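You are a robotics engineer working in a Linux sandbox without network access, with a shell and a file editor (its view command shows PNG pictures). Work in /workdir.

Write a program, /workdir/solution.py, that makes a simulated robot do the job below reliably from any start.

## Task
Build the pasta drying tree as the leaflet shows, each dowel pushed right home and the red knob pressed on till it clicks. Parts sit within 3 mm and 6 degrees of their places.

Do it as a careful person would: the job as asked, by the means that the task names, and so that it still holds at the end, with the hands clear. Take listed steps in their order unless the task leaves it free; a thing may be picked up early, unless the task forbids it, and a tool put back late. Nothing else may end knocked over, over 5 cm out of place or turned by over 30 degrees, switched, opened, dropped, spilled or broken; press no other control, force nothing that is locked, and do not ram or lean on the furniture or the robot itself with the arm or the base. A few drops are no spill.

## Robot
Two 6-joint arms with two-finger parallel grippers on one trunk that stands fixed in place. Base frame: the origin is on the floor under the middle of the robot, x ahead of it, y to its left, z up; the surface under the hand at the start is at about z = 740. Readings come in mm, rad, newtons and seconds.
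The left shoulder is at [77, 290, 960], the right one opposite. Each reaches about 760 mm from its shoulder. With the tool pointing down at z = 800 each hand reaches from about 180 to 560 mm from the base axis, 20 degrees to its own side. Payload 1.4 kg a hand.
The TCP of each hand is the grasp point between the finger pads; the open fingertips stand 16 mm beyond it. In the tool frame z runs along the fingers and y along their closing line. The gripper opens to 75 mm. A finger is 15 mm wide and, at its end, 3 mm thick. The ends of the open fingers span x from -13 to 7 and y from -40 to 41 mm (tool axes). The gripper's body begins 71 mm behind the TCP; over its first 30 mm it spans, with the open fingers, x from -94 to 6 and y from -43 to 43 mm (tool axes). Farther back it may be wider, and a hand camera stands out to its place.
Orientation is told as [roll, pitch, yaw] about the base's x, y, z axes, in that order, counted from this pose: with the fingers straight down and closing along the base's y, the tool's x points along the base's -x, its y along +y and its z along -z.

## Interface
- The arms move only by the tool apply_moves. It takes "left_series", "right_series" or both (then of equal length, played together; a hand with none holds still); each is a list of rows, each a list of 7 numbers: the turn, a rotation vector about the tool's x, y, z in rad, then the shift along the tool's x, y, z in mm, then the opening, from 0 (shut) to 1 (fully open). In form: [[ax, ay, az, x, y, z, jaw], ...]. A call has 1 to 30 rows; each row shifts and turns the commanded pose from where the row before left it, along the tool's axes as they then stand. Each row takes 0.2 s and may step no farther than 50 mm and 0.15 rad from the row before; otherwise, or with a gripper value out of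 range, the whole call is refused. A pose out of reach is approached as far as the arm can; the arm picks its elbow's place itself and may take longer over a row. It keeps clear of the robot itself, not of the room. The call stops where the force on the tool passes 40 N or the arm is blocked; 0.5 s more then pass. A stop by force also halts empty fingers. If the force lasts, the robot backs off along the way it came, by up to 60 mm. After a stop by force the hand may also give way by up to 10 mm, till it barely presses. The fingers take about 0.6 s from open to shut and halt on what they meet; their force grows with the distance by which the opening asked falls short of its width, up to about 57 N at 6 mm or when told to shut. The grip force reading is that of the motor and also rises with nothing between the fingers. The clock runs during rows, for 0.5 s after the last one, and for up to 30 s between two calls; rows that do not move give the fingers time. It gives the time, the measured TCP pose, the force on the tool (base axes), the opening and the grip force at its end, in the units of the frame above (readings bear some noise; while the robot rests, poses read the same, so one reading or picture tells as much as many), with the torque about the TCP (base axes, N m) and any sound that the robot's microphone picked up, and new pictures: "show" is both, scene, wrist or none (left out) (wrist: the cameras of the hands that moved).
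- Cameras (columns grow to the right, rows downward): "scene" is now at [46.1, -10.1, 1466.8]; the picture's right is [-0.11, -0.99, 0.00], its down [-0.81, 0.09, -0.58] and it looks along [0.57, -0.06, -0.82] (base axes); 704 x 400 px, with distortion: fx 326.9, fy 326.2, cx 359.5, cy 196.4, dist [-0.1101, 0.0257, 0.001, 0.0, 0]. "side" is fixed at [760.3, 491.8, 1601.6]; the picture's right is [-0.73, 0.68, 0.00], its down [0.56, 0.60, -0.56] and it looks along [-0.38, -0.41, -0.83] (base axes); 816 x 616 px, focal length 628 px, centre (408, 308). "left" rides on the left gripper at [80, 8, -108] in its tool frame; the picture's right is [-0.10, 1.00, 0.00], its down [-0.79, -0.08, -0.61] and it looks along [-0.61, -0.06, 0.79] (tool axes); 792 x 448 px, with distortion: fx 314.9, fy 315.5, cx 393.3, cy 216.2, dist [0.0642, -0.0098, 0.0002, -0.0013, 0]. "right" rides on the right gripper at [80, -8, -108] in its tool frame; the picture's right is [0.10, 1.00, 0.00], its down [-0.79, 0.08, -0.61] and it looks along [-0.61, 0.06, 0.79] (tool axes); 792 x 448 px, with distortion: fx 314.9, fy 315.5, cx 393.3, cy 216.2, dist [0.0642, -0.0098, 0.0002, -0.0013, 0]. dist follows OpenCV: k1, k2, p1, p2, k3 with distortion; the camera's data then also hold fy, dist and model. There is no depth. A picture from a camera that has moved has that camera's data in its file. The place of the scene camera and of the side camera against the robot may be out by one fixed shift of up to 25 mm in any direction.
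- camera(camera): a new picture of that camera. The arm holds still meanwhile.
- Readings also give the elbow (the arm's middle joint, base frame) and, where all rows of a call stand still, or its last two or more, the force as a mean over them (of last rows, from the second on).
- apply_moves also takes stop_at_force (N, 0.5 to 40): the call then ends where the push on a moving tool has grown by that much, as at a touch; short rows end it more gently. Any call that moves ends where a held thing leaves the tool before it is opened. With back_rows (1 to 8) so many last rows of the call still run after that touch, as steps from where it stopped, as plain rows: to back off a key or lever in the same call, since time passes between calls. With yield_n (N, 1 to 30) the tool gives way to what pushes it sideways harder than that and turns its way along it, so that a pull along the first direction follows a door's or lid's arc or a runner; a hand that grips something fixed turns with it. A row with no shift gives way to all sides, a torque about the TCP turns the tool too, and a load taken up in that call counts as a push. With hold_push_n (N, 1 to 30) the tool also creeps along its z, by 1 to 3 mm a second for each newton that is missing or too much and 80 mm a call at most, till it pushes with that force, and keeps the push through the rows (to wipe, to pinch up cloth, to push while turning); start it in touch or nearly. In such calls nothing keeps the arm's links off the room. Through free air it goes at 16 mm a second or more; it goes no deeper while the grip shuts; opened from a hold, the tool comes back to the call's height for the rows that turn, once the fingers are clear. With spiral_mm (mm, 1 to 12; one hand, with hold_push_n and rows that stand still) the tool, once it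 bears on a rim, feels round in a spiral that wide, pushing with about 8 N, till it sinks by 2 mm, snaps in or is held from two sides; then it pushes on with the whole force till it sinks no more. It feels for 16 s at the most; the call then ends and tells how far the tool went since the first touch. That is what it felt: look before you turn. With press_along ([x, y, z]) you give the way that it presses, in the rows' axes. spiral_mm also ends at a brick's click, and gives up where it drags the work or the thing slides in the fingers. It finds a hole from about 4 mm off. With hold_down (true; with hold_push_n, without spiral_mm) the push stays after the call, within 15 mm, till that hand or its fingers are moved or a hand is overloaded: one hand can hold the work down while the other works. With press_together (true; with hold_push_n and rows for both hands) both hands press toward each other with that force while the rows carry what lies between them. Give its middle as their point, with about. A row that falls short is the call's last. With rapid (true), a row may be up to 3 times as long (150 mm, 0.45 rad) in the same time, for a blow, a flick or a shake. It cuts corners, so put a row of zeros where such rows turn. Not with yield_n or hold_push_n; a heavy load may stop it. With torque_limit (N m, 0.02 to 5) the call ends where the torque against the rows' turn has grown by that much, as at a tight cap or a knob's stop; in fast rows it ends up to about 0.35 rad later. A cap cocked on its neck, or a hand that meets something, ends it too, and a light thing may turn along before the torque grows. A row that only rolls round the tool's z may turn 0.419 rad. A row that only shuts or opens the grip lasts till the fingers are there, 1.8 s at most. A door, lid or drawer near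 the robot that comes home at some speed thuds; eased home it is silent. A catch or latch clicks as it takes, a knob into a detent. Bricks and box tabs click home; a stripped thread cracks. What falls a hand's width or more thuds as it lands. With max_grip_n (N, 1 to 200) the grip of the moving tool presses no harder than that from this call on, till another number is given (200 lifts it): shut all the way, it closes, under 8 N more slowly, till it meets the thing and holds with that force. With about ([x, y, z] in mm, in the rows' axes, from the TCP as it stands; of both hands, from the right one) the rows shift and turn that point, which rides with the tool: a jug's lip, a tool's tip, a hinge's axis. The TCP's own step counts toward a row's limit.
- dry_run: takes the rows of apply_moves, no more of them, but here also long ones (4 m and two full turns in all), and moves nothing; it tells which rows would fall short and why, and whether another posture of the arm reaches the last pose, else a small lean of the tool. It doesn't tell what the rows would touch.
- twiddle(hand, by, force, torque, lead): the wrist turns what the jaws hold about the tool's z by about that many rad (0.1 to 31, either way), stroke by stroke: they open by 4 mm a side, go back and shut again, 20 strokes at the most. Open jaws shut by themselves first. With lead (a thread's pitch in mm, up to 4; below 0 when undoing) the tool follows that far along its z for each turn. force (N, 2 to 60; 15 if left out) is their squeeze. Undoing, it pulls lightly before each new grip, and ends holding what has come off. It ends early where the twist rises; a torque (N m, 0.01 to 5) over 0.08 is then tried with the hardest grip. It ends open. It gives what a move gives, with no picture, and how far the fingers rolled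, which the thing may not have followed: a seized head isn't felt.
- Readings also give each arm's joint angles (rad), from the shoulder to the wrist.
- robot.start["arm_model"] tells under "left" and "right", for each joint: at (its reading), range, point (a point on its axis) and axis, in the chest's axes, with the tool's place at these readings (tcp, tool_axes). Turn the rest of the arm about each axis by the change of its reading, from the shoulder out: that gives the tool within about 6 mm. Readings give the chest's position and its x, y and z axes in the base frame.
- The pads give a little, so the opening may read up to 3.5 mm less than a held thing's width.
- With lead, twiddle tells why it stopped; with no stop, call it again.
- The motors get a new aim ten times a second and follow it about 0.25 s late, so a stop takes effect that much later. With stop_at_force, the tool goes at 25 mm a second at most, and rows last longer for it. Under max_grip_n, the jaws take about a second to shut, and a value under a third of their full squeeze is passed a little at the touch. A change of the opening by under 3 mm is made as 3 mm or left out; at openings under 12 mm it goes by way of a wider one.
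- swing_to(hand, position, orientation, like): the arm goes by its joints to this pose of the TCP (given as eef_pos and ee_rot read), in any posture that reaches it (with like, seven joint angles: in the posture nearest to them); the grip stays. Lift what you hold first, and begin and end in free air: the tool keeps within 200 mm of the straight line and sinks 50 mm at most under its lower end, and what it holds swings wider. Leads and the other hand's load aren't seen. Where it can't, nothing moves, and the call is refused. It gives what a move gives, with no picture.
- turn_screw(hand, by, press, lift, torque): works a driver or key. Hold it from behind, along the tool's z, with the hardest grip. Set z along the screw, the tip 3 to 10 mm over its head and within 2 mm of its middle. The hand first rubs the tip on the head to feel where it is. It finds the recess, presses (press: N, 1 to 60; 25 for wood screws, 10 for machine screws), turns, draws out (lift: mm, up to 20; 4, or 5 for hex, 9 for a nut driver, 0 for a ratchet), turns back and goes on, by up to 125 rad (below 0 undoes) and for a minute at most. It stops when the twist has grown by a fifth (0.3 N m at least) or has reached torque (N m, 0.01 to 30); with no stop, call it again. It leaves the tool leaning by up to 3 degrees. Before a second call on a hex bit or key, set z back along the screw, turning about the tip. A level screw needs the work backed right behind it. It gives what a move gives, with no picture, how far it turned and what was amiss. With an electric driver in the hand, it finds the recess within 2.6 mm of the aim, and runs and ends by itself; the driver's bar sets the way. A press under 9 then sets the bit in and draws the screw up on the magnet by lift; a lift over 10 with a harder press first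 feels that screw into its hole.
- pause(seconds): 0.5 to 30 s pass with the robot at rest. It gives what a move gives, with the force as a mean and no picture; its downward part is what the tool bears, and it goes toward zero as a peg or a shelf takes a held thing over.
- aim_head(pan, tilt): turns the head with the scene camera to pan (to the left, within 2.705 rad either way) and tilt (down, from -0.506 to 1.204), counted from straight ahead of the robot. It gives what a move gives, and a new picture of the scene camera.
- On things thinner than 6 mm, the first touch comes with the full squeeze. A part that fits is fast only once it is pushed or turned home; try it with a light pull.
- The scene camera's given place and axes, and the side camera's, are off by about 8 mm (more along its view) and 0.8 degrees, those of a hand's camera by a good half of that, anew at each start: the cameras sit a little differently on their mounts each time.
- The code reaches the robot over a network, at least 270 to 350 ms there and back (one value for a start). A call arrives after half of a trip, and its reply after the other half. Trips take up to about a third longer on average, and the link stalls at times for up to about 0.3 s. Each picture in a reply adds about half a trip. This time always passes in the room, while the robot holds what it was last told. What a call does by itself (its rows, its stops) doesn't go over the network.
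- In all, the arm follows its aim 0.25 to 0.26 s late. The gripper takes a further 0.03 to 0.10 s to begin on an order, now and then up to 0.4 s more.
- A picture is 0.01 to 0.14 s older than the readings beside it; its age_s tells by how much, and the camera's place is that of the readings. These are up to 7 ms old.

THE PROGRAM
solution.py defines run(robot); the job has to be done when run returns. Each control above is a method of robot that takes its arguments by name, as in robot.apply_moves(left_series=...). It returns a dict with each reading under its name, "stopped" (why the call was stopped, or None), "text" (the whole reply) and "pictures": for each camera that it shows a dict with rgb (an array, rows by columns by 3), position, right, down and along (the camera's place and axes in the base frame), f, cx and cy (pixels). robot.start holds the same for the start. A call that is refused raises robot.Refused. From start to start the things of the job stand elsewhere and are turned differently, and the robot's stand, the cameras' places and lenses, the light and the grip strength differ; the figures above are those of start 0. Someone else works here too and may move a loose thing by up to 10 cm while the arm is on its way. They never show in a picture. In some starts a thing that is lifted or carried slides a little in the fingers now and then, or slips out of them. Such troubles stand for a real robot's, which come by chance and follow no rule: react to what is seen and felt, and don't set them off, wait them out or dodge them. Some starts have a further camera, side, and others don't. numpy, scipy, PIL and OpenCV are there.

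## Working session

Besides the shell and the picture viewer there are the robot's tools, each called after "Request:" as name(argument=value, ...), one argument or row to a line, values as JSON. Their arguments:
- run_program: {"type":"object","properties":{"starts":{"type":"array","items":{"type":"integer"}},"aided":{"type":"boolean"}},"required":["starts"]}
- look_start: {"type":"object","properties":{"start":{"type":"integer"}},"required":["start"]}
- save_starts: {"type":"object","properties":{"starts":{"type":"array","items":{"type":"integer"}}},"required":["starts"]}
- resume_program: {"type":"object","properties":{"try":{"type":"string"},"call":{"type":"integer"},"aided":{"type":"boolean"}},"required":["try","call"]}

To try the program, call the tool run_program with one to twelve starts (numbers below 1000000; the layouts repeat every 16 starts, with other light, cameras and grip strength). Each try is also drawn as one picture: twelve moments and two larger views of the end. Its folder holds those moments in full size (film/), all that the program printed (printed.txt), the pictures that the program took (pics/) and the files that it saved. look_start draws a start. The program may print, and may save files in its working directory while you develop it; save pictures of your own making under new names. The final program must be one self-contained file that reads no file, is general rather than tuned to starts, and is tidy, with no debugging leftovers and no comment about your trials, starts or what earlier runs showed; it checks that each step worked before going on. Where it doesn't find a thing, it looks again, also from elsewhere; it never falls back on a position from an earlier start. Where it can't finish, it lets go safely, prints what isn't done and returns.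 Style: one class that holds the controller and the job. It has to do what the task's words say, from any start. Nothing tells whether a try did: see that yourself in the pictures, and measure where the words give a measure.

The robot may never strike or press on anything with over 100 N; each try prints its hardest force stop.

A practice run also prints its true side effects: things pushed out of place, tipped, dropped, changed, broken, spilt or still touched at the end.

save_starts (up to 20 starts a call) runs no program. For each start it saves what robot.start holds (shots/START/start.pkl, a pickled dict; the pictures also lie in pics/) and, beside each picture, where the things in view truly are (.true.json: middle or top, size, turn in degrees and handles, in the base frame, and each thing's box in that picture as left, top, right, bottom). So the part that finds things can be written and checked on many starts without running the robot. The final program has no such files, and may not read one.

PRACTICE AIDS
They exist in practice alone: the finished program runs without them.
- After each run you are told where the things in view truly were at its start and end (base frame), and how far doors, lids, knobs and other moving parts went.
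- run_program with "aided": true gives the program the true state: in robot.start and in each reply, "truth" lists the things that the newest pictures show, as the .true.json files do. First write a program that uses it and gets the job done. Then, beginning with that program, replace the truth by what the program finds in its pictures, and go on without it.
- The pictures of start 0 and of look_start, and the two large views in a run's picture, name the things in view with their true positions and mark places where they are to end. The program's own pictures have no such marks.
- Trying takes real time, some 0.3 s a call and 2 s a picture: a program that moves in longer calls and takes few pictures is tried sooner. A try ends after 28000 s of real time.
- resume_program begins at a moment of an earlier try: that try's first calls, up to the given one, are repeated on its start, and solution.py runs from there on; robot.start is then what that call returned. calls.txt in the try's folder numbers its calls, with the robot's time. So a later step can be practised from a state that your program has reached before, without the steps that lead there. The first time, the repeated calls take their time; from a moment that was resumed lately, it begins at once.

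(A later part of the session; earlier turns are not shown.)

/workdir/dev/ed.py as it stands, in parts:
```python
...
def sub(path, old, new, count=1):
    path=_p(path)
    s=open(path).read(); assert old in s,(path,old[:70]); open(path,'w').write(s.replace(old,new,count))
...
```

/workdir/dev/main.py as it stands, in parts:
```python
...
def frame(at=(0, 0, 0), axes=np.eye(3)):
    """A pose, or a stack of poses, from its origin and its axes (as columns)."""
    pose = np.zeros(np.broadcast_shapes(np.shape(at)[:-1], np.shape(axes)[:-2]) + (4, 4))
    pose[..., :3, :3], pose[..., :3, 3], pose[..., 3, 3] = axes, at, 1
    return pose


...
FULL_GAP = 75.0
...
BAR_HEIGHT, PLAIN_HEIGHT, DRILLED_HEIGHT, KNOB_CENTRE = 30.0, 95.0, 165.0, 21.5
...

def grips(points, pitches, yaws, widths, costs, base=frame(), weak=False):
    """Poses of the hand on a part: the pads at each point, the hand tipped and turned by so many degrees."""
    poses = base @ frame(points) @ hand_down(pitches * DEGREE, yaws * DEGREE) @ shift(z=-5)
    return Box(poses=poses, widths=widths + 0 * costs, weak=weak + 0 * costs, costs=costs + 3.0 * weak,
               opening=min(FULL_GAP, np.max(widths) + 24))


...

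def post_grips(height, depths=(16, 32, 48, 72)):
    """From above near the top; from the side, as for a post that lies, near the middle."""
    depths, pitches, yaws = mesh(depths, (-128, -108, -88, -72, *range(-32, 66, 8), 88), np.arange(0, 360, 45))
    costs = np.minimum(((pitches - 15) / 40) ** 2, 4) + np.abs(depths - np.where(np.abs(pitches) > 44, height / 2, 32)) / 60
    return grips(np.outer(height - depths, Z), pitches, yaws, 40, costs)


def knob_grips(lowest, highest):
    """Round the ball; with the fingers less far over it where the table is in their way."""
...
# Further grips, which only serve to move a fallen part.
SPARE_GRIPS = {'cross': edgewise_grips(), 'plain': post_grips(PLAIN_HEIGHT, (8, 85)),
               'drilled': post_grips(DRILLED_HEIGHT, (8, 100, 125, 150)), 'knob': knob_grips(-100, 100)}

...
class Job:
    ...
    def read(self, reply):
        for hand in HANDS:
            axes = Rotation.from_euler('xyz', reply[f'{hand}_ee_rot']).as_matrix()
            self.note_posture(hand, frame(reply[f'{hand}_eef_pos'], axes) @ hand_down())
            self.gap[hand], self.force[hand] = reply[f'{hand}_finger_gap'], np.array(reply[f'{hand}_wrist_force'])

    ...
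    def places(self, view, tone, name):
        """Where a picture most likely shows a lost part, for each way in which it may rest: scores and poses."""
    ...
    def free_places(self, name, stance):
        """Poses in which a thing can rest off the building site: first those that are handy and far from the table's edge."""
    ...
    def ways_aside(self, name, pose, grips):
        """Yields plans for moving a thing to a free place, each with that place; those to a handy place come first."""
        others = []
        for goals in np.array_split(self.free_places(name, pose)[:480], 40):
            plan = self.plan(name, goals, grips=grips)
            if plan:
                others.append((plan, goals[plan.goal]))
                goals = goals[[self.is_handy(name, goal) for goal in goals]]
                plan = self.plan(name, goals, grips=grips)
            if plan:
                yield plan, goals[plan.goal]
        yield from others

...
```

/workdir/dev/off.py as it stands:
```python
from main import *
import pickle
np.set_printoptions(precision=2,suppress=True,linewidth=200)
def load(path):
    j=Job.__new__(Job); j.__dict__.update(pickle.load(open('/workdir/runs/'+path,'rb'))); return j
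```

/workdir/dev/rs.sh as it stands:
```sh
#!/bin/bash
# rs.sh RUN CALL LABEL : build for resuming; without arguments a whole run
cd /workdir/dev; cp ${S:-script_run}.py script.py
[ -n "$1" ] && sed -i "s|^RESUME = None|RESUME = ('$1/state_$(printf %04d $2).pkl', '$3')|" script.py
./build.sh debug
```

```bash
cd /workdir/dev; cat src/80_join* src/85_job* src/90_run*; cat script_drop3.py; cat debug.py
```

```text
    # ------------------------------------------------------------------------------------------ joining

    def miss(self, name, base, place):
        """How a part lies off a place on its base, along and about the axes of that place."""
        return twist_of(inverse(self.pose(base) @ place) @ self.pose(name))

    def is_home(self, name, base):
        """The knob is home once it has clicked, and any other part once it is seen to be."""
        miss = self.miss(name, base, self.seats[name])
        deep = self.snapped and miss[2] < 5 if name == 'knob' else miss[2] < 2.2
        return deep and length(miss[:2]) < 2.5 and length(miss[3:5]) < 4 * DEGREE

    def line_up(self, hand, name, base, place, tolerance):
        """Steers a held part to a place on its base, by what both hands' cameras see.

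        Every try has the same run-up, so that the joints' friction repeats itself and can be trimmed away.
        """
        ends = self.posture(hand, self.holding(hand, self.pose(base) @ place @ shift(z=(0, 10))))
        run_up = np.copysign(np.maximum(np.abs(ends[1] - ends[0]), 0.016), ends[1] - ends[0])
        for attempt in range(7):
            self.check_grip(hand, self.pose(base) @ self.seats[name])
            goal = self.posture(hand, self.holding(hand, self.pose(base) @ place))
            start = goal + self.trim[hand] - JOINT_FRICTION * np.sign(run_up) + run_up
            self.send({hand: np.vstack([self.paced(hand, start[None], 15), start - np.outer((0, 0.5, 1), run_up)])})
            self.trim[hand] = self.trim[hand] + np.clip(goal - self.joints[hand], -0.03, 0.03) / (attempt + 1.2)
            self.loosen(name, spread(0.2, 0.1))
            self.confirm([name, base], *HANDS)
            if length(self.miss(name, base, place) * (1, 1, 0.15, 20, 20, 20)) < tolerance * (1 + attempt / 10):
                break

    def feel(self, name, base):
        """Looks at a part that is being pushed, when it and its base may have given way. Gives how far it is from home."""
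        if self.parents['foot'] is None:
            self.jog('foot', 0.5, 0.3)
        self.rattle()
        for hand in self.taken:
            self.loosen(f'{hand} hand', spread(1.5, 0.7))
            self.loosen(self.taken[hand].name, spread(0.5, 0.5))
        self.confirm([name, base], *HANDS)
        return self.miss(name, base, self.seats[name])[2]

    def pusher(self, hand, name, join):
        """Gives a function that pushes a held part in, as from some height. A hand that holds the base pushes back."""
        rest = self.pose(join.base)
        home, holds = rest @ self.seats[name], {each: self.holding(each, frame()) for each in self.taken}

        def push(force, height, bias=0.0):
            postures = {each: self.posture(each, rest @ hold) for each, hold in holds.items()}
            postures[hand] = self.posture(hand, home @ shift(z=height) @ holds[hand]) + bias
            self.lean(postures, home[:3, 3], {each: (-force if each == hand else force) * home[:3, 2] for each in holds})

        return push

    def enter(self, hand, name, join):
        """Gets the end of a held part into its joint, with a light push under which the chamfers guide it.

        If it stops on the rim all the same, it backs off and aims a little aside.
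        """
        seat = self.seats[name]
        for aside in ((0, 0), (0, 0), (0.8, 0), (-0.8, 0), (0, 0.8), (0, -0.8)):
            self.line_up(hand, name, join.base, shift(z=join.high) @ seat @ shift(*aside, join.depth + 6), join.play)
            push, axis = self.pusher(hand, name, join), (self.pose(join.base) @ seat)[:3, 2]
            self.advance(hand, (join.depth - 4 - self.miss(name, join.base, seat)[2]) * axis)
            push(LIGHT_PUSH, join.depth - 4)
            if self.feel(name, join.base) < join.depth - 3.5:
                return
            push(0.0, join.depth + 12)
        raise RuntimeError(f'the {KINDS[name].label} does not go in')

    def lodge(self, name, join, left):
        """Takes a part to sit in its joint, so far from home. The shallower it sits, the more it may droop."""
        droop = 1.5 + max(left, 0) / 6
        self.put(name, join.base, self.seats[name] @ shift(z=max(left - 1, 0)), spread((0.4, 0.4, 3), (droop, droop, 2)))

    def press(self, hand, name, join):
        """Pushes a part home with a growing force, keeping it in line."""
        seat, push, hold = self.seats[name], self.pusher(hand, name, join), self.holding(hand, frame())
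        left, force, bias = self.miss(name, join.base, seat)[2], 0.4 * join.firm, np.zeros(6)
        try:
            while force <= STRONGEST_PUSH and not (self.snapped if name == 'knob' else left <= 1.0 + (force > join.firm + 5)):
                push(force, max(left - 14, -3), bias)
                before, left = left, self.feel(name, join.base)
                in_line = self.posture(hand, self.pose(join.base) @ seat @ shift(z=left) @ hold)
                bias += 0.6 * np.clip(in_line - self.joints[hand], -0.05, 0.05)
                force += 0.0 if before - left > 5 else 3.0
        finally:
            self.lodge(name, join, left)
        push(min(STRONGEST_PUSH, max(join.firm, force + 3)), -2, bias)

    def regrip(self, name, join, costs, hands):
        """Takes hold again of a part that is on its seat but not home."""
        twins = inverse(self.seats[name]) @ join.seats
        alike = np.abs(twins[:, None] - KINDS[name].twins).max((2, 3)).min(1, keepdims=True) < 1e-6
        plan = self.plan(name, self.pose(name) @ twins, np.where(alike, costs, np.inf), np.zeros(3), hands)
        if plan is None:
            raise RuntimeError(f'there is no grip on the {KINDS[name].label}')
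        plan.twin, self.seats[name] = twins[plan.goal], join.seats[plan.goal]
        self.take_hold(name, plan)
        self.hang(name, f'{plan.hand} hand')
        return plan.hand

    def bring(self, name, join, costs, hands):
        """Fetches a part and holds it before its joint."""
        seats, away = self.pose(join.base) @ join.seats, shift(z=join.depth + 35)
        plan = self.fetch(name, seats, costs=costs, away=away[2, 3] * seats[0, :3, 2], hands=hands)
        self.seats[name], self.snapped = join.seats[plan.goal], False
        self.travel(plan.hand, self.posture(plan.hand, self.holding(plan.hand, self.pose(join.base) @ self.seats[name] @ away)))
        return plan.hand

    def mount(self, name, join, costs=0.0, hands=HANDS):
        """Puts a part on its base, pushes it home, and looks whether it is. A weak grip only serves to get it in."""
        base = join.base
        for _ in range(3):
            fresh = not self.on_seat(name)
            hand = (self.bring if fresh else self.regrip)(name, join, costs, hands)
            self.taken[hand].join, weak = join, fresh and self.taken[hand].plan.weak
            if OTHER[hand] not in self.taken:
                self.watch(OTHER[hand], carry(self.pose(base) @ self.seats[name], join.depth * Z), 190, 0.7, [name, base], join.depth + 45)
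            self.check_load(hand, *HANDS)
            if self.miss(name, base, self.seats[name])[2] > join.depth:
                self.enter(hand, name, join)
            if weak:
                self.lodge(name, join, self.miss(name, base, self.seats[name])[2])
            else:
                self.press(hand, name, join)
            self.relax()
            self.let_go(hand)
            self.feel(name, base)
            if not weak and self.is_home(name, base):
                self.placed[name] = join
                return
        raise RuntimeError(f'the {KINDS[name].label} is not home')

    # ------------------------------------------------------------------------------------------ the dowels

    def turn_tree(self, hole):
        """Turns the tree on its site, stroke by stroke, till a hole faces the pushing hand, and holds the post behind it."""
        for _ in range(10):
            now = self.pose('drilled')
            turn = wrapped(PUSH_HEADING - heading((now @ MOUTHS[hole])[:3, 2]))
            back = self.site - now[:2, 3]
            faces = abs(turn) < 9 * DEGREE and length(back) < 30
            stroke = 0.0 if faces or length(back) > 50 else np.clip(1.05 * turn, -52 * DEGREE, 52 * DEGREE)
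            goal = shift(*unit(back) * min(length(back), 8 if length(back) < 25 else 45)) @ now @ spin(Z, stroke)
            if HOLDER not in self.taken:
                plan = self.plan('drilled', goal[None], away=np.zeros(3), hands=[HOLDER], grips=steadying_grips([hole] if faces else range(8)))
                if plan is None:
                    raise RuntimeError('there is no grip on the tree')
                self.take_hold('drilled', plan)
                self.uproot('drilled', f'{HOLDER} hand')
                self.rattle()
                self.check_load(HOLDER, HOLDER)
                if faces:
                    return
            self.slide(HOLDER, self.holding(HOLDER, goal))
            self.relax()
            self.release_tree()
        raise RuntimeError('the tree does not turn')

    def release_tree(self):
        self.rattle()
        now = self.pose('foot')
        self.ground('foot', shift(*now[:2, 3], TABLE) @ spin(Z, heading(now[:3, 0])))
        self.let_go(HOLDER)
        self.confirm(['drilled'], HOLDER)

    def pushing_costs(self, seats, grips):
        """For each seat and grip: how far the pusher's joints give, and how much the two arms' aims would clash."""
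        joints = self.posture(PUSHER, seats[:, None] @ grips.poses)
        costs, reached = np.full(joints.shape[:-1], np.inf), leeway(joints) > 0
        joints, point, force = joints[reached], seats[0, :3, 3], STRONGEST_PUSH * seats[0, :3, 2]
        leads = {PUSHER: self.lead(PUSHER, joints, point, -force), HOLDER: self.lead(HOLDER, self.joints[HOLDER], point, force)}
        gaps = [gap_to_balls(hand_balls(arm_at(PUSHER, joints + share * leads[PUSHER]).tool, grips.opening * (share == 0)),
                             hand_balls(arm_at(HOLDER, self.joints[HOLDER] + share * leads[HOLDER]).tool, self.gap[HOLDER]))
                for share in np.linspace(0, 1, 9)]
        costs[reached] = (6 * np.abs(leads[PUSHER]).max(-1) + np.clip(-5 - np.min(gaps, 0), 0, None) / 6 + np.clip(25 - gaps[0], 0, None) / 6
                          + 10 * np.clip(-0.1 - leeway(joints + leads[PUSHER]), 0, None))
        return costs

    def choose_dowel(self, seats, costs):
        """A loose dowel that the pushing hand can take: one that has fallen, or else the nearest."""
        spare = sorted((name for name in self.loose() if name in DOWELS),
                       key=lambda name: (name not in self.dropped, length(carry(self.pose(name), DOWEL.middle) - SHOULDER[PUSHER])))
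        if not spare:
            raise RuntimeError('no dowel is to be seen')
        return next((name for name in spare if self.plan(name, seats, costs, np.zeros(3), [PUSHER])), spare[0])

    def add_dowel(self, hole):
        if HOLDER not in self.taken:
            self.make_sure('foot')
            self.clear_site()
        self.turn_tree(hole)
        join = DOWEL_JOINS[hole]
        seats = self.pose('drilled') @ join.seats
        costs = self.pushing_costs(seats, GRIPS[DOWELS[0]])
        self.mount(next(filter(self.on_seat, DOWELS), None) or self.choose_dowel(seats, costs), join, costs, [PUSHER])

    # ------------------------------------------------------------------------------------------ the steps

    def choose_site(self):
        """Picks where the tree is to stand: handy for both arms, clear of the fixed things, with few parts in the way."""
        self.make_sure('foot')
        sites = np.column_stack(mesh(np.arange(360, 451, 10), np.arange(-140, 11, 10))).astype(float)
        middles = np.array([[[*site, TABLE, 0]] for site in sites])
        layout = self.layout()
        fixed = {name: pose for name, pose in layout.items() if name in ('rack', 'leaflet', *DOWELS)}
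        costs = length((sites - BEST_SITE) / (30, 45)) ** 2 + np.clip(SITE_RADIUS - self.clearance(middles, fixed), 0, None) / 3
        for name, distance in KEEP_OFF.items():
            costs += 0.4 * (length(sites - layout[name][:2, 3]) < distance)
        self.site = sites[np.argmin(costs)]

    def clear_site(self, *but):
        """Moves the loose parts that are in the tree's way, or that would be out of reach once it stands."""
        for name in [name for name in self.loose() if name not in BARS + but]:
            pose = self.pose(name)
            if name in DOWELS and name not in self.dropped and pose[2, 3] > TABLE + RACK_HEIGHT - 5:
                continue
            distance = length(carry(pose, KINDS[name].balls[:, :3])[:, :2] - self.site).min()
            if distance < KEEP_OFF.get(name, SITE_RADIUS) or not self.is_handy(name, pose):
                self.put_aside(name)

    def lay_foot(self):
        """Clears the site and lays the foot bar on it."""
        for name in ('cross', *POSTS, 'knob'):
            if name not in self.things():
                self.make_sure(name)
        self.choose_site()
        self.clear_site()
        turns = np.arange(0, 360, 10) * DEGREE
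        goals = shift(*self.site, TABLE) @ spin(Z, turns)
        if self.clearance(place_balls(goals, FOOT.balls), self.layout('foot')).max() < 20:
            self.put_aside('cross')
        room = self.clearance(place_balls(goals, FOOT.balls), self.layout('foot'))
        costs = np.where(room > 15, np.clip(50 - room, 0, None) / 25 + 0.5 * np.cos(turns - PUSH_HEADING) ** 2, np.inf)
        plan = self.fetch('foot', goals, costs=costs[:, None])
        self.set_down(plan.hand, goals[plan.goal])

    def add_part(self, name):
        if HOLDER in self.taken:
            self.release_tree()
        self.glance()
        self.make_sure('foot')
        if name == 'cross' and name in self.loose() and length(self.pose('foot')[:2, 3] - self.site) > 25:
            self.lay_foot()
        self.clear_site(name)
        costs = 0.0
        if name == 'drilled':
            holes = self.pose('plain') @ JOINS[name].seats @ MOUTHS[0]
            costs = 0.3 * np.abs(wrapped(heading(holes[:, :3, 2]) - PUSH_HEADING))[:, None]
        self.mount(name, JOINS[name], costs)

    def steps(self):
        steps = [('finding the parts', self.get_ready), ('the foot bar', self.lay_foot)]
        steps += [(f'the {KINDS[name].label}', partial(self.add_part, name)) for name in ('cross', *POSTS)]
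        steps += [(f'dowel {hole + 1}', partial(self.add_dowel, hole)) for hole in range(8)]
        return steps + [('the knob', partial(self.add_part, 'knob'))]

    def give_back(self, hand):
        """Lets go of a thing where that is safe: on the table, in its joint, or back where it was taken from."""
        name, join = self.taken[hand].name, self.taken[hand].join
        miss = self.miss(name, join.base, self.seats[name]) if join else np.full(6, np.inf)
        entered = join.depth - miss[2] if length(miss[:2]) < 6 else -np.inf
        if not self.holds(hand):
            self.dropped.add(name)
        if self.parents[name] != f'{hand} hand':
            self.let_go(hand)
        elif self.riders(name) != [name]:
            self.release_tree()
        elif join and (entered > 11 or not self.holds(hand)):
            self.lodge(name, join, join.depth - (entered if self.holds(hand) else 7))
            self.let_go(hand)
            self.lost.update(self.follow([name], *HANDS))
        elif not self.holds(hand):
            self.hang(name, None)
            self.lost.add(name)
            self.let_go(hand)
        else:
            if entered > -30:
                self.taken[hand].join = None
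                self.advance(hand, (entered + 35) * (self.pose(join.base) @ self.seats[name])[:3, 2])
            self.park(OTHER[hand])
            self.set_down(hand, self.taken[hand].origin)

    def recover(self):
        """Frees both hands after a failed step, and looks anew where everything is."""
        self.relax()
        for hand in (PUSHER, HOLDER):
            if hand in self.taken:
                self.give_back(hand)
            self.withdraw(hand)
        self.unchecked.update(self.loose())
        self.survey()
        for name in self.dropped.intersection(self.loose()):
            self.inspect(name)

    def attempt(self, label, step):
        for tried in range(TRIES):
            try:
                if tried:
                    self.recover()
                step()
                return True
            except Exception as trouble:
                print(f'Trouble with {label}: {trouble}')
        return False

    def finish(self):
        """Leaves the hands empty and clear of the work."""
        if self.taken:
            self.recover()
        for hand in HANDS:
            self.park(hand)

    def run(self):
        steps = self.steps()
        for number, (label, step) in enumerate(steps):
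            if not self.attempt(label, step):
                print('Not done: ' + ', '.join(label for label, _ in steps[number:]) + '.')
                break
        self.attempt('clearing the hands', self.finish)


def run(robot):
    Job(robot).run()
MAXFAIL = 14
RESUME = None
DROPS = ('cross', 'plain', 'drilled')


class Dropper(Debug):
    def bring(s, name, join, costs, hands):
        hand = super().bring(name, join, costs, hands)
        done = s.__dict__.setdefault('drops', [])
        if name.split()[0] in DROPS and name.split()[0] not in done:
            done.append(name.split()[0])
            rng = np.random.default_rng(int(abs(s.joints[hand][0]) * 1e6))
            s.slide(hand, shift(*rng.normal(0, 14, 2)) @ s.pose(f'{hand} hand'))
            s.robot.apply_moves(**{f'{hand}_series': [[0] * 6 + [min(1, (s.gap[hand] + 8) / 75)]] * 4})
            s.set_jaws(hand, 0.0)
            s.note('DROP', name, s.pose(f'{hand} hand')[:3, 3].round(), s.gap[hand])
        return hand

    def inspect(s, name):
        super().inspect(name)
        if name in s.dropped:
            s.note('INSPECTED', name, carry(s.pose(name), KINDS[name].middle).round(), s.pose(name)[:3, 2].round(2),
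                   [(t['centre'], t['yaw'], t['tilt']) for t in s.robot.truth or [] if TRUE.get(t['name']) == name])

    def survey(s):
        super().survey()
        s.note('LYING', [(t['name'], t['centre'], t['tilt']) for t in s.robot.truth or [] if TRUE.get(t['name']) in s.dropped and TRUE.get(t['name']) not in s.placed],
               [(n, carry(s.pose(n), KINDS[n].middle).round(), s.pose(n)[:3, 2].round(2)) for n in s.loose() if n in s.dropped], s.missing())


def run(robot):
    j = Dropper(robot, RESUME and RESUME[0])
    steps = j.steps()[:5]; labels = [l for l, _ in steps]
    if RESUME:
        label = RESUME[1].lstrip('!'); j.fails = 0
        steps = steps[labels.index(label):]
        if RESUME[1][0] == '!':
            steps = [('recover', lambda: Job.recover(j))] + steps
    j.steps = lambda: steps
    try:
        j.run()
    except SystemExit:
        pass

import pickle, time, traceback, resource
np.set_printoptions(precision=2, suppress=True, linewidth=200)
TRUE = {'pegged foot bar': 'foot', 'cross bar': 'cross', 'plain post': 'plain', 'drilled post': 'drilled', 'top knob': 'knob'}


class Spy:
    def __init__(s, robot, job):
        s.robot, s.job, s.start, s.calls, s.Refused, s.pics = robot, job, robot.start, 0, robot.Refused, []
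        s.truth, s.clock = robot.start.get('truth'), 0

    def __getattr__(s, name):
        def call(**k):
            r = getattr(s.robot, name)(**k)
            s.calls += 1
            s.clock = r.get('clock', s.clock)
            if r.get('truth'):
                s.truth = r['truth']
            for cam, p in r.get('pictures', {}).items():
                s.pics.append((s.calls, cam))
                if False:
                    pickle.dump(dict(picture=p, truth=r.get('truth'), state=s.job.state()), open(f'pic_{s.job.base + s.calls:04d}_{cam}.pkl', 'wb'))
            if r.get('stopped') or any(w in r.get('text', '').lower() for w in ('sound', 'click', 'thud', 'heard', 'short')):
                s.job.note('TEXT', [l for l in r['text'].split('\n') if not l.startswith(('left_', 'right_', 'chest', 'head', 'clock', 'left joints', 'right joints'))])
            return r
        return call


class Debug(Job):
    def __init__(s, robot, path=None):
        s.file, s.base = open('notes.txt', 'w'), 0
        if path:
            s.robot = Spy(robot, s); s.restore('/workdir/runs/' + path)
        else:
            super().__init__(Spy(robot, s))

    def state(s):
        return {k: v for k, v in s.__dict__.items() if k not in ('robot', 'file', 'recover', 'steps')}

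    def checkpoint(s, tag):
        if not hasattr(s, 'aim'): return
        state = s.state(); state['base'] = s.base + s.robot.calls
        pickle.dump(state, open(f'state_{state["base"]:04d}.pkl', 'wb'))
        s.note('CHECKPOINT', tag)

    def restore(s, path):
        s.__dict__.update(pickle.load(open(path, 'rb')))

    def note(s, *a):
        print(f'[{s.base + s.robot.calls} {s.robot.clock:.0f}s]', *a, file=s.file, flush=True)

    def support(s, name, sights):
        v = s.sup[name] = super().support(name, sights)
        return v

    def see(s, views, names=None):
        t = time.time(); s.sup = {}
        n = s.base + s.robot.calls; s.count = s.count + 1 if s.__dict__.get('seen_at') == n else 1; s.seen_at = n
        packed = [{**vars(v), 'tone': None, 'image': cv2.imencode('.png', np.clip(v.image + 0.5, 0, 255).astype(np.uint8), [16, 1])[1]} for v in views]
        pickle.dump(dict(state=s.state(), views=packed, names=names, truth=s.robot.truth), open(f'see_{n:04d}_{s.count}.pkl', 'wb'))
        seen = super().see(views, names)
        s.note('see', ''.join(v.camera[0] for v in views), ' '.join(f'{n.replace("dowel ", "d")}={100*v:.0f}' for n, v in sorted(s.sup.items())),
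               'MISSED' * any(v <= FOUND for v in seen.values()), *[n.replace('dowel ', 'd') for n in seen if seen[n] <= FOUND], f'{time.time() - t:.1f}s')
        return seen

    def follow(s, names, *cameras):
        s.asked = names; before = {n: s.values[n] for n in names}
        missing = super().follow(names, *cameras); s.asked = None
        for n in names:
            d = twist_of(inverse(before[n]) @ s.values[n])
            if length(d * (1, 1, 1, 80, 80, 0)) > 5 and s.parents[n]:
                s.note('SLID', n, d[:3].round(1), np.degrees(d[3:]).round(1), f'{s.sup.get(n, -1):.2f}')
        return missing

    def refit(s, name, views):
        s.merits = []; t = time.time(); v = super().refit(name, views)
        s.note('refit', name, f'{v:.2f} merit', ' '.join(f'{100*m:.0f}' for m in s.merits), f'{time.time() - t:.1f}s')
        return v

    def merit(s, sights):
        s.merits.append(Job.merit(sights)); return s.merits[-1]

    def tow(s, name):
        s.note('TOW', name); super().tow(name); s.note('true', [t for t in s.robot.truth or [] if TRUE.get(t['name']) == name])

    def miss(s, name, base, place):
        m = super().miss(name, base, place)
        if name in DOWELS:
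            R = (s.pose(base) @ place)[:3, :3]; U = np.c_[Z, np.cross(R[:, 2], Z), R[:, 2]].T @ R
        else:
            U = np.eye(3)
        text = f'miss {name} {(U @ m[:3]).round(1)} {np.degrees(U @ m[3:]).round(1)}'
        if text != s.__dict__.get('said'):
            s.note(text); s.said = text
        return m

    def attempt(s, label, step):
        s.note('STEP', label); s.checkpoint(label); t = time.time()
        def traced(f):
            def g():
                try:
                    f()
                except Exception as e:
                    s.fails = s.__dict__.get('fails', 0) + 1
                    s.note('FAIL', label, repr(e), ' < '.join(f'{x.name}:{x.lineno}' for x in traceback.extract_tb(e.__traceback__)[:0:-1][:7]))
                    s.checkpoint('failed')
                    if s.fails > MAXFAIL or not isinstance(e, RuntimeError):
                        raise SystemExit
                    raise
            return g
        s.recover = traced(lambda: Job.recover(s))
        ok = super().attempt(label, traced(step))
        del s.recover
        s.note('DONE', label, ok, f'{time.time() - t:.0f}s real', f'{time.process_time():.0f}s cpu', f'{resource.getrusage(0).ru_maxrss // 1024}MB')
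        return ok

    def take_hold(s, name, plan):
        g = plan.grip
        d = f'p{np.degrees(np.arcsin(-g[2,2])):.0f}@{g[2,3]:.0f}' if name in DOWELS else f'p{np.degrees(np.arccos(-g[2,2])):.0f} {g[:3,3].round()}'
        s.note('GRIP', name, plan.hand, d, f'cost {plan.cost:.1f}')
        super().take_hold(name, plan)
        s.note('gap', s.gap[plan.hand])

    def lean(s, postures, point, forces):
        super().lean(postures, point, forces)
        if any(length(f) for f in forces.values()):
            s.note('lean', ' '.join(f'{h} {length(f):.0f} felt {s.force[h] @ unit(f + 1e-9):.0f} err {np.abs(s.aim[h] - s.joints[h]).max():.2f}' for h, f in forces.items()))

    def feel(s, name, base):
        z = super().feel(name, base)
        s.note('true', s.depth(name, base))
        return z

    def depth(s, name, base):
        T = s.robot.truth or []
        post = [t for t in T if t['name'] == 'drilled post']
        if name in DOWELS and post:
            mine = carry(s.pose(name), DOWEL.middle)
            d = min((t for t in T if t['name'] == 'dowel'), key=lambda t: length(t['centre'] - mine), default=None)
            return d and f"r {length((np.array(d['centre']) - post[0]['centre'])[:2]):.1f} tilt {d['tilt']} post {post[0]['centre']} {post[0]['tilt']}"
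        return s.true(name, base)

    def true(s, name, base='foot'):
        T = {TRUE.get(t['name']): t for t in s.robot.truth or []}
        if name in T and base in T:
            return f"{np.array(T[name]['centre']) - T[base]['centre']} z{T[name]['foot_top_z']} yaw{T[name]['yaw'] - T[base]['yaw']} tilt{T[name]['tilt']}"

    def errors(s):
        out = []
        for t in s.robot.truth or []:
            name = TRUE.get(t['name'])
            if name in s.things():
                P = s.pose(name); c = carry(P, np.array([0, 0, t['size'][2] / 2]))
                out.append(f"{name} {c - t['centre']} {wrapped(np.degrees(heading(P[:3, 0])) - t['yaw'], 360 if name == 'drilled' else 180):.1f} tilt{t['tilt']}")
        s.note('errors', ' | '.join(out))


exec(open('/workdir/dev/script.py').read())
```

```bash
cd /workdir/dev; cp -r src src_v6c; cat ed.py; cat droptest.py | head -80; ls ../runs | tail -40 | head -60; df -h /workdir | tail -1; nproc; free -g | head -2
```

```text
import glob
def _p(path):
    return (glob.glob(f'/workdir/dev/src/{path}*.py') or ['/workdir/dev/'+path])[0]
def sub(path, old, new, count=1):
    path=_p(path)
    s=open(path).read(); assert old in s,(path,old[:70]); open(path,'w').write(s.replace(old,new,count))
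def between(path, a, b, new):
    path=_p(path)
    s=open(path).read(); i=s.index(a); j=s.index(b,i) if b else len(s); open(path,'w').write(s[:i]+new+s[j:])
"""droptest.py RUNGLOB : redoes the head's search for dropped parts on every saved survey picture"""
from replay import *
import os
TRUE = {'pegged foot bar': 'foot', 'cross bar': 'cross', 'plain post': 'plain', 'drilled post': 'drilled', 'top knob': 'knob'}
class T(Re):
    def search(s,view,tone,thing,way,fallen=False):
        p,sc=super().search(view,tone,thing,way,fallen)
        if VERB: print('     cand',carry(p[0],thing.middle).round(),p[0][:3,2].round(1),round(sc[0],2))
        return p,sc
VERB='-v' in sys.argv
def cases(pattern):
  done=set()
  for f in sorted(glob.glob(f'/workdir/runs/{pattern}/see_*_1.pkl')):
    d=pickle.load(open(f,'rb')); st=d['state']
    lost=[n for n in ('cross','plain','drilled') if (n in st.get('dropped',()) or n in st['seats']) and n in st['lost'] and n not in st['placed']]
    if d['views'][0]['camera']!='scene' or not lost or not d['truth'] or 'foot' in st['lost']: continue
    t=[t for t in d['truth'] if TRUE.get(t['name'])==lost[0]]
    if not t or t[0]['centre'][2]<700: continue
    run=f.split('/')[-2]; key=(run,lost[0],str((np.array(t[0]['centre'])/8).round()))
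    if key in done: continue
    done.add(key); yield run,int(f[-10:-6]),lost[0],t[0]
if __name__=='__main__':
  if not os.path.exists('/tmp/cases.pkl'): pickle.dump([c for p in ('040_*','041_*','042_*') for c in cases(p)],open('/tmp/cases.pkl','wb'))
  import fnmatch
  for run,call,n,t in pickle.load(open('/tmp/cases.pkl','rb')):
    if not any(fnmatch.fnmatch(f'{run}:{call}',a) for a in sys.argv[1:]): continue
    j,views,names,truth=get(run,call); j.__class__=T; j.refuted=[]; j.left_at={n:np.array(t['centre'])+(100,100,100)}
    v=views[0]; t0=time.time(); j.doubt(j.see([v]),j.loose()); j.pick_out(v)
    mine=carry(j.pose(n),KINDS[n].middle) if n not in j.lost else None
    tilt=np.degrees(np.arccos(np.clip(j.pose(n)[2,2],-1,1)))
    ok=mine is not None and length(mine-t['centre'])<40 and abs(tilt-t['tilt'])<22
    print('OK ' if ok else 'BAD',f'{run}:{call}',n,None if mine is None else mine.round(),f'{tilt:.0f}',t['centre'],t['tilt'],f'sup {j.sup.get(n,-1):.2f} {time.time()-t0:.0f}s',flush=True)
039_start108
039_start109
039_start110
039_start111
040_start0
040_start1
040_start10
040_start11
040_start111
040_start12
040_start13
040_start2
040_start5
040_start6
040_start7
040_start8
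041_start0
041_start1
041_start10
041_start11
041_start12
041_start13
041_start2
041_start3
041_start4
041_start5
041_start7
041_start8
042_start0
042_start1
042_start10
042_start11
042_start13
042_start2
042_start3
042_start4
042_start5
042_start6
042_start7
042_start8
/dev/vda        252G  9.9G   72G  13% /
2
               total        used        free      shared  buff/cache   available
Mem:               3           0           3           0           0           3
```

```bash
cd /workdir/dev; cat replay.py; cat dropshow.py; cat fake_lying.py | head -60; for d in ../runs/042*; do echo "== $d"; grep -E "FAIL|DROP|LYING|INSPECTED|TOW|DONE" $d/notes.txt | cut -c1-220 | tail -8; done | head -150
```

```text
"""replay.py RUN CALL[_k] ... : redoes a look with the present code and draws it to /tmp/m.png"""
import sys,glob,time
from off import *
class Re(Job):
    def fit(s,sights):
        super().fit(sights)
        for x in sights:
            if len(x.picks): x.hits=(x.trust/(1+(x.errors/2)**4)).max(1)>0.25
    def support(s,name,sights):
        v=s.sup[name]=super().support(name,sights); s.first.setdefault(name,[Box(view=x.view,pixels=x.line.pixels,hits=x.hits) for x in sights]); s.final[name]=[Box(view=x.view,pixels=x.line.pixels,hits=x.hits) for x in sights]; return v
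def unpack(v):
    v=Box(**v); v.image=cv2.imdecode(v.image,1).astype(np.float32)
    red,_,blue=np.moveaxis(np.log(v.image+15),-1,0); v.tone=red-blue+0.5*np.minimum(blue,4.3); return v
def get(run,call):
    call=str(call); n,k=(call.split('_')+['1'])[:2]
    d=pickle.load(open(glob.glob(f'/workdir/runs/{run}/see_{int(n):04d}_{k}.pkl')[0],'rb'))
    j=Re.__new__(Re); j.__dict__.update(d['state']); j.sup={}; j.drawn=[]; j.first={}; j.final={}
    return j,[unpack(v) for v in d['views']],d['names'],d['truth']
def draw(j,views,z=2):
    out=[]
    for view in views:
        im=cv2.resize(np.clip(view.image,0,255).astype(np.uint8),None,fx=z,fy=z,interpolation=cv2.INTER_CUBIC)
        for xs in j.final.values():
            for x in xs:
                if x.view is view:
                    for p,hit in zip(x.pixels,x.hits):
                        cv2.circle(im,tuple(int(v) for v in np.round(((p+0.5)*z-0.5)*16)),14,(0,255,0) if hit else (255,0,255),-1,cv2.LINE_AA,4)
        out.append(im if view.camera=='scene' else im[::-1,::-1])
    return out
def show(ims,cols=2,width=1740):
    w=width//cols; h=int(w*448/792); W=np.zeros((h*((len(ims)+cols-1)//cols),w*cols,3),np.uint8)
    for k,im in enumerate(ims): W[h*(k//cols):h*(k//cols+1),w*(k%cols):w*(k%cols+1)]=cv2.resize(np.ascontiguousarray(im),(w,h),interpolation=cv2.INTER_AREA)
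    cv2.imwrite('/tmp/m.png',W[...,::-1])
def misses(j):
    return ' | '.join(f"{n} {j.miss(n,(JOINS[n].base if n in JOINS else 'drilled'),j.seats[n])[:3].round(1)}" for n in j.seats if n in j.things())
if __name__=='__main__':
    ims=[]
    for call in sys.argv[2:]:
        j,views,names,truth=get(sys.argv[1],call); t=time.time()
        seen=j.see(views,names)
        print(call,f'{time.time()-t:.1f}s',' '.join(f'{n.replace("dowel ","d")}={100*v:.0f}' for n,v in sorted(j.sup.items())))
        ims+=draw(j,views)
    show(ims,2 if len(ims)>1 else 1,1740 if len(ims)>1 else 1400)
"""dropshow.py RUN PART ... : the looks right after a drop"""
from replay import *
import re
ims=[]
for a in sys.argv[1:]:
    run,part=a.split(':'); notes=open(f'/workdir/runs/{run}/notes.txt').read()
    rest=notes[notes.index(f'DROP {part}'):]
    c=re.search(r'\[(\d+) \d+s\] see s ',rest)[1]
    j,views,names,truth=get(run,c); im=np.clip(views[0].image,0,255).astype(np.uint8)
    ims.append(im[110:330,190:580]); print(a,c,[(t['centre'],t['tilt']) for t in truth if t['name'].startswith(part)])
show(ims,3)
from fake import *
class F(Fake):
    def tow(s,name):
        P=s.pose(name); s.log.append('TOW'); Job.tow(s,name); s.lost.discard(name); m=carry(P,KINDS[name].middle); s.values[name]=shift(*(unit(BEST_SITE-m[:2])*50))@frame(m)@spin(Z,s.rng.normal(0,.6))@frame(-m)@P
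    def steps(s):
        st=super().steps(); name=POSTS[s.seed%2]; k=3+s.seed%2
        def drop():
            s.log=[]
            while True:
                P=shift(s.rng.uniform(250,600),s.rng.uniform(-450,150),TABLE)@spin(Z,s.rng.uniform(0,6.28))@shift(-KINDS[name].middle[2])@TOPPLED[0]@spin(Z,s.rng.integers(8)*np.pi/4)
                if s.clearance(place_balls(P,KINDS[name].balls),s.layout(name))>5: break
            s.values[name]=P; s.log.append(f'{carry(P,KINDS[name].middle)[:2].round()} {np.degrees(heading(P[:3,2])):.0f}')
        return st[:k]+[('drop',drop),st[k]]
for n in map(int,sys.argv[1:]):
    t=time.time(); j=F(n%16,n//16)
    try: j.run()
    except Exception: j.log.append(traceback.format_exc()[-300:].replace('\n',' '))
    print(n,f'{time.time()-t:.0f}s',' '.join(j.log),flush=True)
== ../runs/042_start0
[130 368s] INSPECTED cross [394. -86. 801.] [-0.06  0.01  1.  ] [([398.0, -90.0, 795.0], -127.0, 90)]
[133 378s] LYING [('cross bar', [398.0, -90.0, 795.0], 90)] [('cross', array([399., -84., 797.]), array([-0.09, -0.  ,  1.  ]))] []
[138 398s] INSPECTED cross [394. -95. 803.] [-0.02  0.06  1.  ] [([398.0, -90.0, 795.0], -127.0, 90)]
[140 403s] FAIL the cross bar RuntimeError('the cross bar is not where it was') confirm:1429 < take_hold:1487 < take_hold:2085 < pick_up:1526 < fetch:1639 < bring:1748 < bring:2129
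[143 413s] LYING [('cross bar', [398.0, -90.0, 795.0], 90)] [('cross', array([399., -84., 796.]), array([-0.1, -0. ,  1. ]))] []
[148 432s] FAIL the cross bar RuntimeError('the cross bar is not where it was') inspect:1389 < inspect:2141 < recover:1937 < <lambda>:2075
[148 432s] DONE the cross bar False 283s real 59s cpu 228MB
[149 440s] DONE clearing the hands True 3s real 59s cpu 228MB
== ../runs/042_start1
[98 262s] LYING [('cross bar', [378.0, -29.0, 793.0], 68)] [('cross', array([391., -36., 777.]), array([-0.02,  0.11,  0.99]))] []
[103 282s] FAIL the cross bar RuntimeError('the cross bar is not where it was') inspect:1389 < inspect:2141 < recover:1937 < <lambda>:2075
[105 290s] LYING [('cross bar', [378.0, -29.0, 793.0], 68)] [('cross', array([389., -35., 779.]), array([-0.06,  0.11,  0.99]))] []
[110 310s] FAIL the cross bar RuntimeError('the cross bar is not where it was') inspect:1389 < inspect:2141 < recover:1937 < <lambda>:2075
[112 319s] LYING [('cross bar', [378.0, -29.0, 793.0], 68)] [('cross', array([390., -36., 776.]), array([-0.03,  0.11,  0.99]))] []
[117 339s] FAIL the cross bar RuntimeError('the cross bar is not where it was') inspect:1389 < inspect:2141 < recover:1937 < <lambda>:2075
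[117 339s] DONE the cross bar False 199s real 43s cpu 231MB
[118 346s] DONE clearing the hands True 3s real 43s cpu 231MB
== ../runs/042_start10
[307 750s] FAIL the drilled post RuntimeError('the drilled post is not where it was') inspect:1389 < inspect:2141 < recover:1937 < <lambda>:2075
[309 758s] LYING [('drilled post', [152.0, -115.0, 108.0], 175)] [('drilled', array([334.,  -9., 811.]), array([ 0.8 , -0.6 ,  0.06]))] []
[314 779s] INSPECTED drilled [358. -10. 815.] [-0.77  0.63 -0.05] [([152.0, -115.0, 108.0], -160.0, 175)]
[326 815s] FAIL the drilled post RuntimeError('the fingers missed the drilled post') take_hold:1497 < take_hold:2085 < pick_up:1526 < fetch:1639 < bring:1748 < bring:2129 < mount:1758
[326 815s] DONE the drilled post False 314s real 125s cpu 230MB
[333 834s] LYING [('drilled post', [152.0, -115.0, 108.0], 175)] [('drilled', array([337., -12., 803.]), array([ 0.76, -0.62,  0.21]))] []
[338 855s] INSPECTED drilled [360. -12. 816.] [ 0.76 -0.63  0.16] [([152.0, -115.0, 108.0], -160.0, 175)]
[339 867s] DONE clearing the hands True 57s real 134s cpu 230MB
== ../runs/042_start11
[148 311s] LYING [('cross bar', [435.0, -64.0, 786.0], 38)] [('cross', array([431., -65., 792.]), array([-0.02, -0.  ,  1.  ]))] []
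[153 331s] FAIL the cross bar RuntimeError('the cross bar is not where it was') inspect:1389 < inspect:2141 < recover:1937 < <lambda>:2075
[155 340s] LYING [('cross bar', [435.0, -64.0, 786.0], 38)] [('cross', array([431., -64., 792.]), array([-0.03,  0.  ,  1.  ]))] []
[160 360s] FAIL the cross bar RuntimeError('the cross bar is not where it was') inspect:1389 < inspect:2141 < recover:1937 < <lambda>:2075
[162 369s] LYING [('cross bar', [435.0, -64.0, 786.0], 38)] [('cross', array([431., -64., 792.]), array([-0.02,  0.  ,  1.  ]))] []
[167 389s] FAIL the cross bar RuntimeError('the cross bar is not where it was') inspect:1389 < inspect:2141 < recover:1937 < <lambda>:2075
[167 389s] DONE the cross bar False 157s real 56s cpu 229MB
[168 396s] DONE clearing the hands True 3s real 56s cpu 229MB
== ../runs/042_start13
[240 586s] INSPECTED plain [ 625. -146.  760.] [0.91 0.41 0.  ] [([630.0, -151.0, 760.0], 113.0, 90)]
[240 586s] TOW plain
[254 628s] LYING [('plain post', [553.0, -86.0, 760.0], 90)] [('plain', array([555., -87., 760.]), array([-0.02,  1.  , -0.  ]))] []
[257 637s] INSPECTED plain [555. -88. 760.] [-0.03  1.    0.  ] [([553.0, -86.0, 760.0], -179.0, 90)]
[316 758s] DONE the plain post True 334s real 131s cpu 441MB
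[336 800s] DROP drilled [ 399.  -62. 1064.] 39.3
[358 838s] DONE the drilled post True 79s real 142s cpu 441MB
[360 851s] DONE clearing the hands True 6s real 142s cpu 441MB
== ../runs/042_start2
[367 793s] LYING [] [] []
[373 814s] TOW drilled
[375 832s] FAIL the drilled post RuntimeError('the drilled post is not where it was') confirm:1429 < tow:1625 < tow:2048 < put_aside:1594 < fetch:1641 < bring:1748 < bring:2129
[378 842s] LYING [] [] []
[384 863s] TOW drilled
[386 881s] FAIL the drilled post RuntimeError('the drilled post is not where it was') confirm:1429 < tow:1625 < tow:2048 < put_aside:1594 < fetch:1641 < bring:1748 < bring:2129
[386 881s] DONE the drilled post False 352s real 198s cpu 418MB
[388 890s] DONE clearing the hands True 4s real 199s cpu 418MB
== ../runs/042_start3
[233 614s] LYING [('cross bar', [418.0, -60.0, 790.0], 63)] [('cross', array([422., -76., 761.]), array([-0.09,  0.25,  0.96]))] ['foot']
[233 614s] FAIL the cross bar RuntimeError('the foot bar is nowhere to be seen') make_sure:1396 < add_part:1885
[249 664s] LYING [('cross bar', [418.0, -60.0, 790.0], 63)] [('cross', array([422., -75., 761.]), array([-0.09,  0.25,  0.96]))] ['foot']
[252 670s] INSPECTED cross [420. -76. 761.] [-0.09  0.25  0.96] [([418.0, -60.0, 790.0], 20.0, 63)]
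[268 716s] LYING [('cross bar', [418.0, -60.0, 790.0], 63)] [('cross', array([420., -76., 761.]), array([-0.09,  0.25,  0.96]))] []
[275 738s] FAIL the cross bar RuntimeError('the foot bar is not where it was') inspect:1389 < inspect:2141 < make_sure:1398 < add_part:1885
[275 738s] DONE the cross bar False 491s real 112s cpu 230MB
[276 746s] DONE clearing the hands True 3s real 112s cpu 230MB
== ../runs/042_start4
[420 851s] LYING [('plain post', [302.0, -89.0, 760.0], 90)] [('plain', array([ 300., -108.,  764.]), array([-0.96,  0.29, -0.03]))] []
[423 861s] INSPECTED plain [ 301. -108.  761.] [-0.96  0.29 -0.  ] [([302.0, -89.0, 760.0], 166.0, 90)]
[503 1002s] DONE the plain post True 174s real 163s cpu 231MB
[523 1044s] DROP drilled [ 391.  -42. 1057.] 39.6
[549 1093s] FAIL the drilled post RuntimeError('the plain post is not where it was') confirm:1429 < line_up:1670 < enter:1704 < mount:1764 < add_part:1893
[565 1126s] LYING [] [] []
[623 1218s] DONE the drilled post True 234s real 197s cpu 231MB
[626 1234s] DONE clearing the hands True 7s real 198s cpu 231MB
== ../runs/042_start5
[441 1091s] LYING [('drilled post', [265.0, -86.0, 782.0], 107)] [('drilled', array([276., -94., 755.]), array([ 0.42,  0.91, -0.04]))] []
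[446 1111s] INSPECTED drilled [290. -88. 764.] [ 0.59  0.8  -0.05] [([265.0, -86.0, 782.0], 2.0, 107)]
[449 1125s] LYING [('drilled post', [265.0, -86.0, 782.0], 107)] [('drilled', array([277., -94., 754.]), array([ 0.42,  0.91, -0.05]))] []
[456 1150s] INSPECTED drilled [291. -87. 764.] [ 0.61  0.79 -0.05] [([265.0, -86.0, 782.0], 2.0, 107)]
[456 1150s] TOW drilled
[456 1150s] FAIL the drilled post RuntimeError('no hand reaches the drilled post') tow:1621 < tow:2048 < put_aside:1594 < fetch:1641 < bring:1748 < bring:2129 < mount:1758
[456 1150s] DONE the drilled post False 336s real 249s cpu 554MB
[457 1173s] DONE clearing the hands True 9s real 249s cpu 554MB
== ../runs/042_start6
[120 289s] LYING [('cross bar', [436.0, -132.0, 790.0], 64)] [('cross', array([ 450., -140.,  757.]), array([-0.06, -0.12,  0.99]))] []
[126 310s] FAIL the cross bar RuntimeError('the cross bar is not where it was') inspect:1389 < inspect:2141 < recover:1937 < <lambda>:2075
[129 322s] LYING [('cross bar', [436.0, -132.0, 790.0], 64)] [('cross', array([ 445., -138.,  765.]), array([-0.05, -0.12,  0.99]))] []
[135 343s] FAIL the cross bar RuntimeError('the cross bar is not where it was') inspect:1389 < inspect:2141 < recover:1937 < <lambda>:2075
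[138 355s] LYING [('cross bar', [436.0, -132.0, 790.0], 64)] [('cross', array([ 456., -142.,  745.]), array([-0.08, -0.11,  0.99]))] []
[143 371s] FAIL the cross bar RuntimeError('the cross bar is not where it was') inspect:1389 < inspect:2141 < recover:1937 < <lambda>:2075
[143 371s] DONE the cross bar False 208s real 55s cpu 229MB
[143 371s] DONE clearing the hands True 0s real 55s cpu 229MB
== ../runs/042_start7
[206 547s] LYING [('cross bar', [392.0, -36.0, 793.0], 16)] [('cross', array([399., -44., 792.]), array([0.01, 0.27, 0.96]))] ['foot']
[210 556s] LYING [('cross bar', [392.0, -36.0, 793.0], 16)] [('cross', array([399., -44., 792.]), array([0.01, 0.27, 0.96]))] []
[210 556s] FAIL the cross bar RuntimeError('the foot bar is not where it was') inspect:1389 < inspect:2141 < make_sure:1398 < add_part:1885
[214 567s] LYING [('cross bar', [392.0, -36.0, 793.0], 16)] [('cross', array([399., -44., 792.]), array([0.01, 0.27, 0.96]))] []
[216 572s] INSPECTED cross [399. -44. 792.] [0.01 0.27 0.96] [([392.0, -36.0, 793.0], 3.0, 16)]
[218 581s] FAIL the cross bar RuntimeError('the foot bar is not where it was') inspect:1389 < inspect:2141 < make_sure:1398 < add_part:1885
[218 581s] DONE the cross bar False 343s real 76s cpu 232MB
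[218 581s] DONE clearing the hands True 0s real 76s cpu 232MB
== ../runs/042_start8
[321 868s] TOW drilled
[321 868s] FAIL the drilled post RuntimeError('no hand reaches the drilled post') tow:1621 < tow:2048 < put_aside:1594 < fetch:1641 < bring:1748 < bring:2129 < mount:1758
[323 883s] LYING [('drilled post', [520.0, 14.0, 760.0], 90)] [('drilled', array([511.,   3., 760.]), array([ 0.77, -0.63,  0.  ]))] []
[325 890s] INSPECTED drilled [511.   4. 760.] [ 0.77 -0.63  0.  ] [([520.0, 14.0, 760.0], -127.0, 90)]
[329 908s] TOW drilled
[329 908s] FAIL the drilled post RuntimeError('no hand reaches the drilled post') tow:1621 < tow:2048 < put_aside:1594 < fetch:1641 < bring:1748 < bring:2129 < mount:1758
[329 908s] DONE the drilled post False 308s real 203s cpu 422MB
[330 922s] DONE clearing the hands True 5s real 203s cpu 422MB
```

```bash
cd /workdir/dev; python - <<'E'
from ed import *
sub('75','''        others = []
        for goals in np.array_split(self.free_places(name, pose)[:480], 40):
''','''        places, others = self.free_places(name, pose), []
        for goals in np.array_split(np.vstack([places[:360], places[360::5]]), 50):
''')
sub('30','''def grips(points, pitches, yaws, widths, costs, base=frame(), weak=False):''','''def grips(points, pitches, yaws, widths, costs, base=frame(), weak=False, slack=24):''')
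sub('30','''opening=min(FULL_GAP, np.max(widths) + 24))''','''opening=min(FULL_GAP, np.max(widths) + slack))''')
sub('30','''def post_grips(height, depths=(16, 32, 48, 72)):''','''def post_grips(height, depths=(16, 32, 48, 72), slack=24):''')
sub('30','''pitches, yaws, 40, costs)


def knob_grips''','''pitches, yaws, 40, costs, slack=slack)


def knob_grips''')
sub('30',"""post_grips(PLAIN_HEIGHT, (8, 85)),
               'drilled': post_grips(DRILLED_HEIGHT, (8, 100, 125, 150)),""","""post_grips(PLAIN_HEIGHT, (8, 32, 58, 85), 14),
               'drilled': post_grips(DRILLED_HEIGHT, (8, 40, 72, 100, 125, 150), 14),""")
E
cat src/[1-8]*.py > main.py; cat fk.sh; timeout 500 ./fk.sh 3 15; S=script_drop3 ./rs.sh; python -c "import ast;ast.parse(open('/workdir/solution.py').read())"
```

```text
#!/bin/bash
export OMP_NUM_THREADS=1 OPENBLAS_NUM_THREADS=1
echo "$@" | tr ' ' '\n' | xargs -P2 -n1 timeout 280 python3 fake.py | grep -v '^Not done' | sort -n
3 [430. -60.] 23s knob:rp20c0.2 foot:rp22c1.0 cross:rp10c2.1 plain:rp8c0.4 drilled:rp32c0.3 Tp68 Tp68 d1:lp45@129c4.5 Tp68 d2:lp50@129c4.4 Tp68 d3:lp40@138c4.5 Tp68 d4:lp50@129c8.3 d4:lp50@139c3.1 Tp68 d5:lp40@128c9.1 d5:lp50@139c3.1 Tp68 d6:lp25@137c12.5 d6:lp50@139c3.1 Tp68 d7:lp15@136c13.1 d7:lp50@139c3.1 Tp68 d8:lp15@136c12.7 d8:lp50@139c3.1 knob:rp35c0.2
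15 [400. -60.] 16s plain:rp16c0.3 knob:rp5c0.3 foot:rp30c1.4 cross:lp20c1.9 plain:rp8c0.4 drilled:rp24c1.1 Tp68 Tp68 Tp68 Tp68 d1:lp30@128c4.8 Tp68 d2:lp40@138c4.1 Tp68 d3:lp50@129c3.9 Tp68 d4:lp50@129c4.0 Tp68 d5:lp50@129c4.1 Tp68 d6:lp50@129c4.2 Tp68 d7:lp50@129c4.2 Tp68 d8:lp50@129c4.2 knob:rp35c0.2
```

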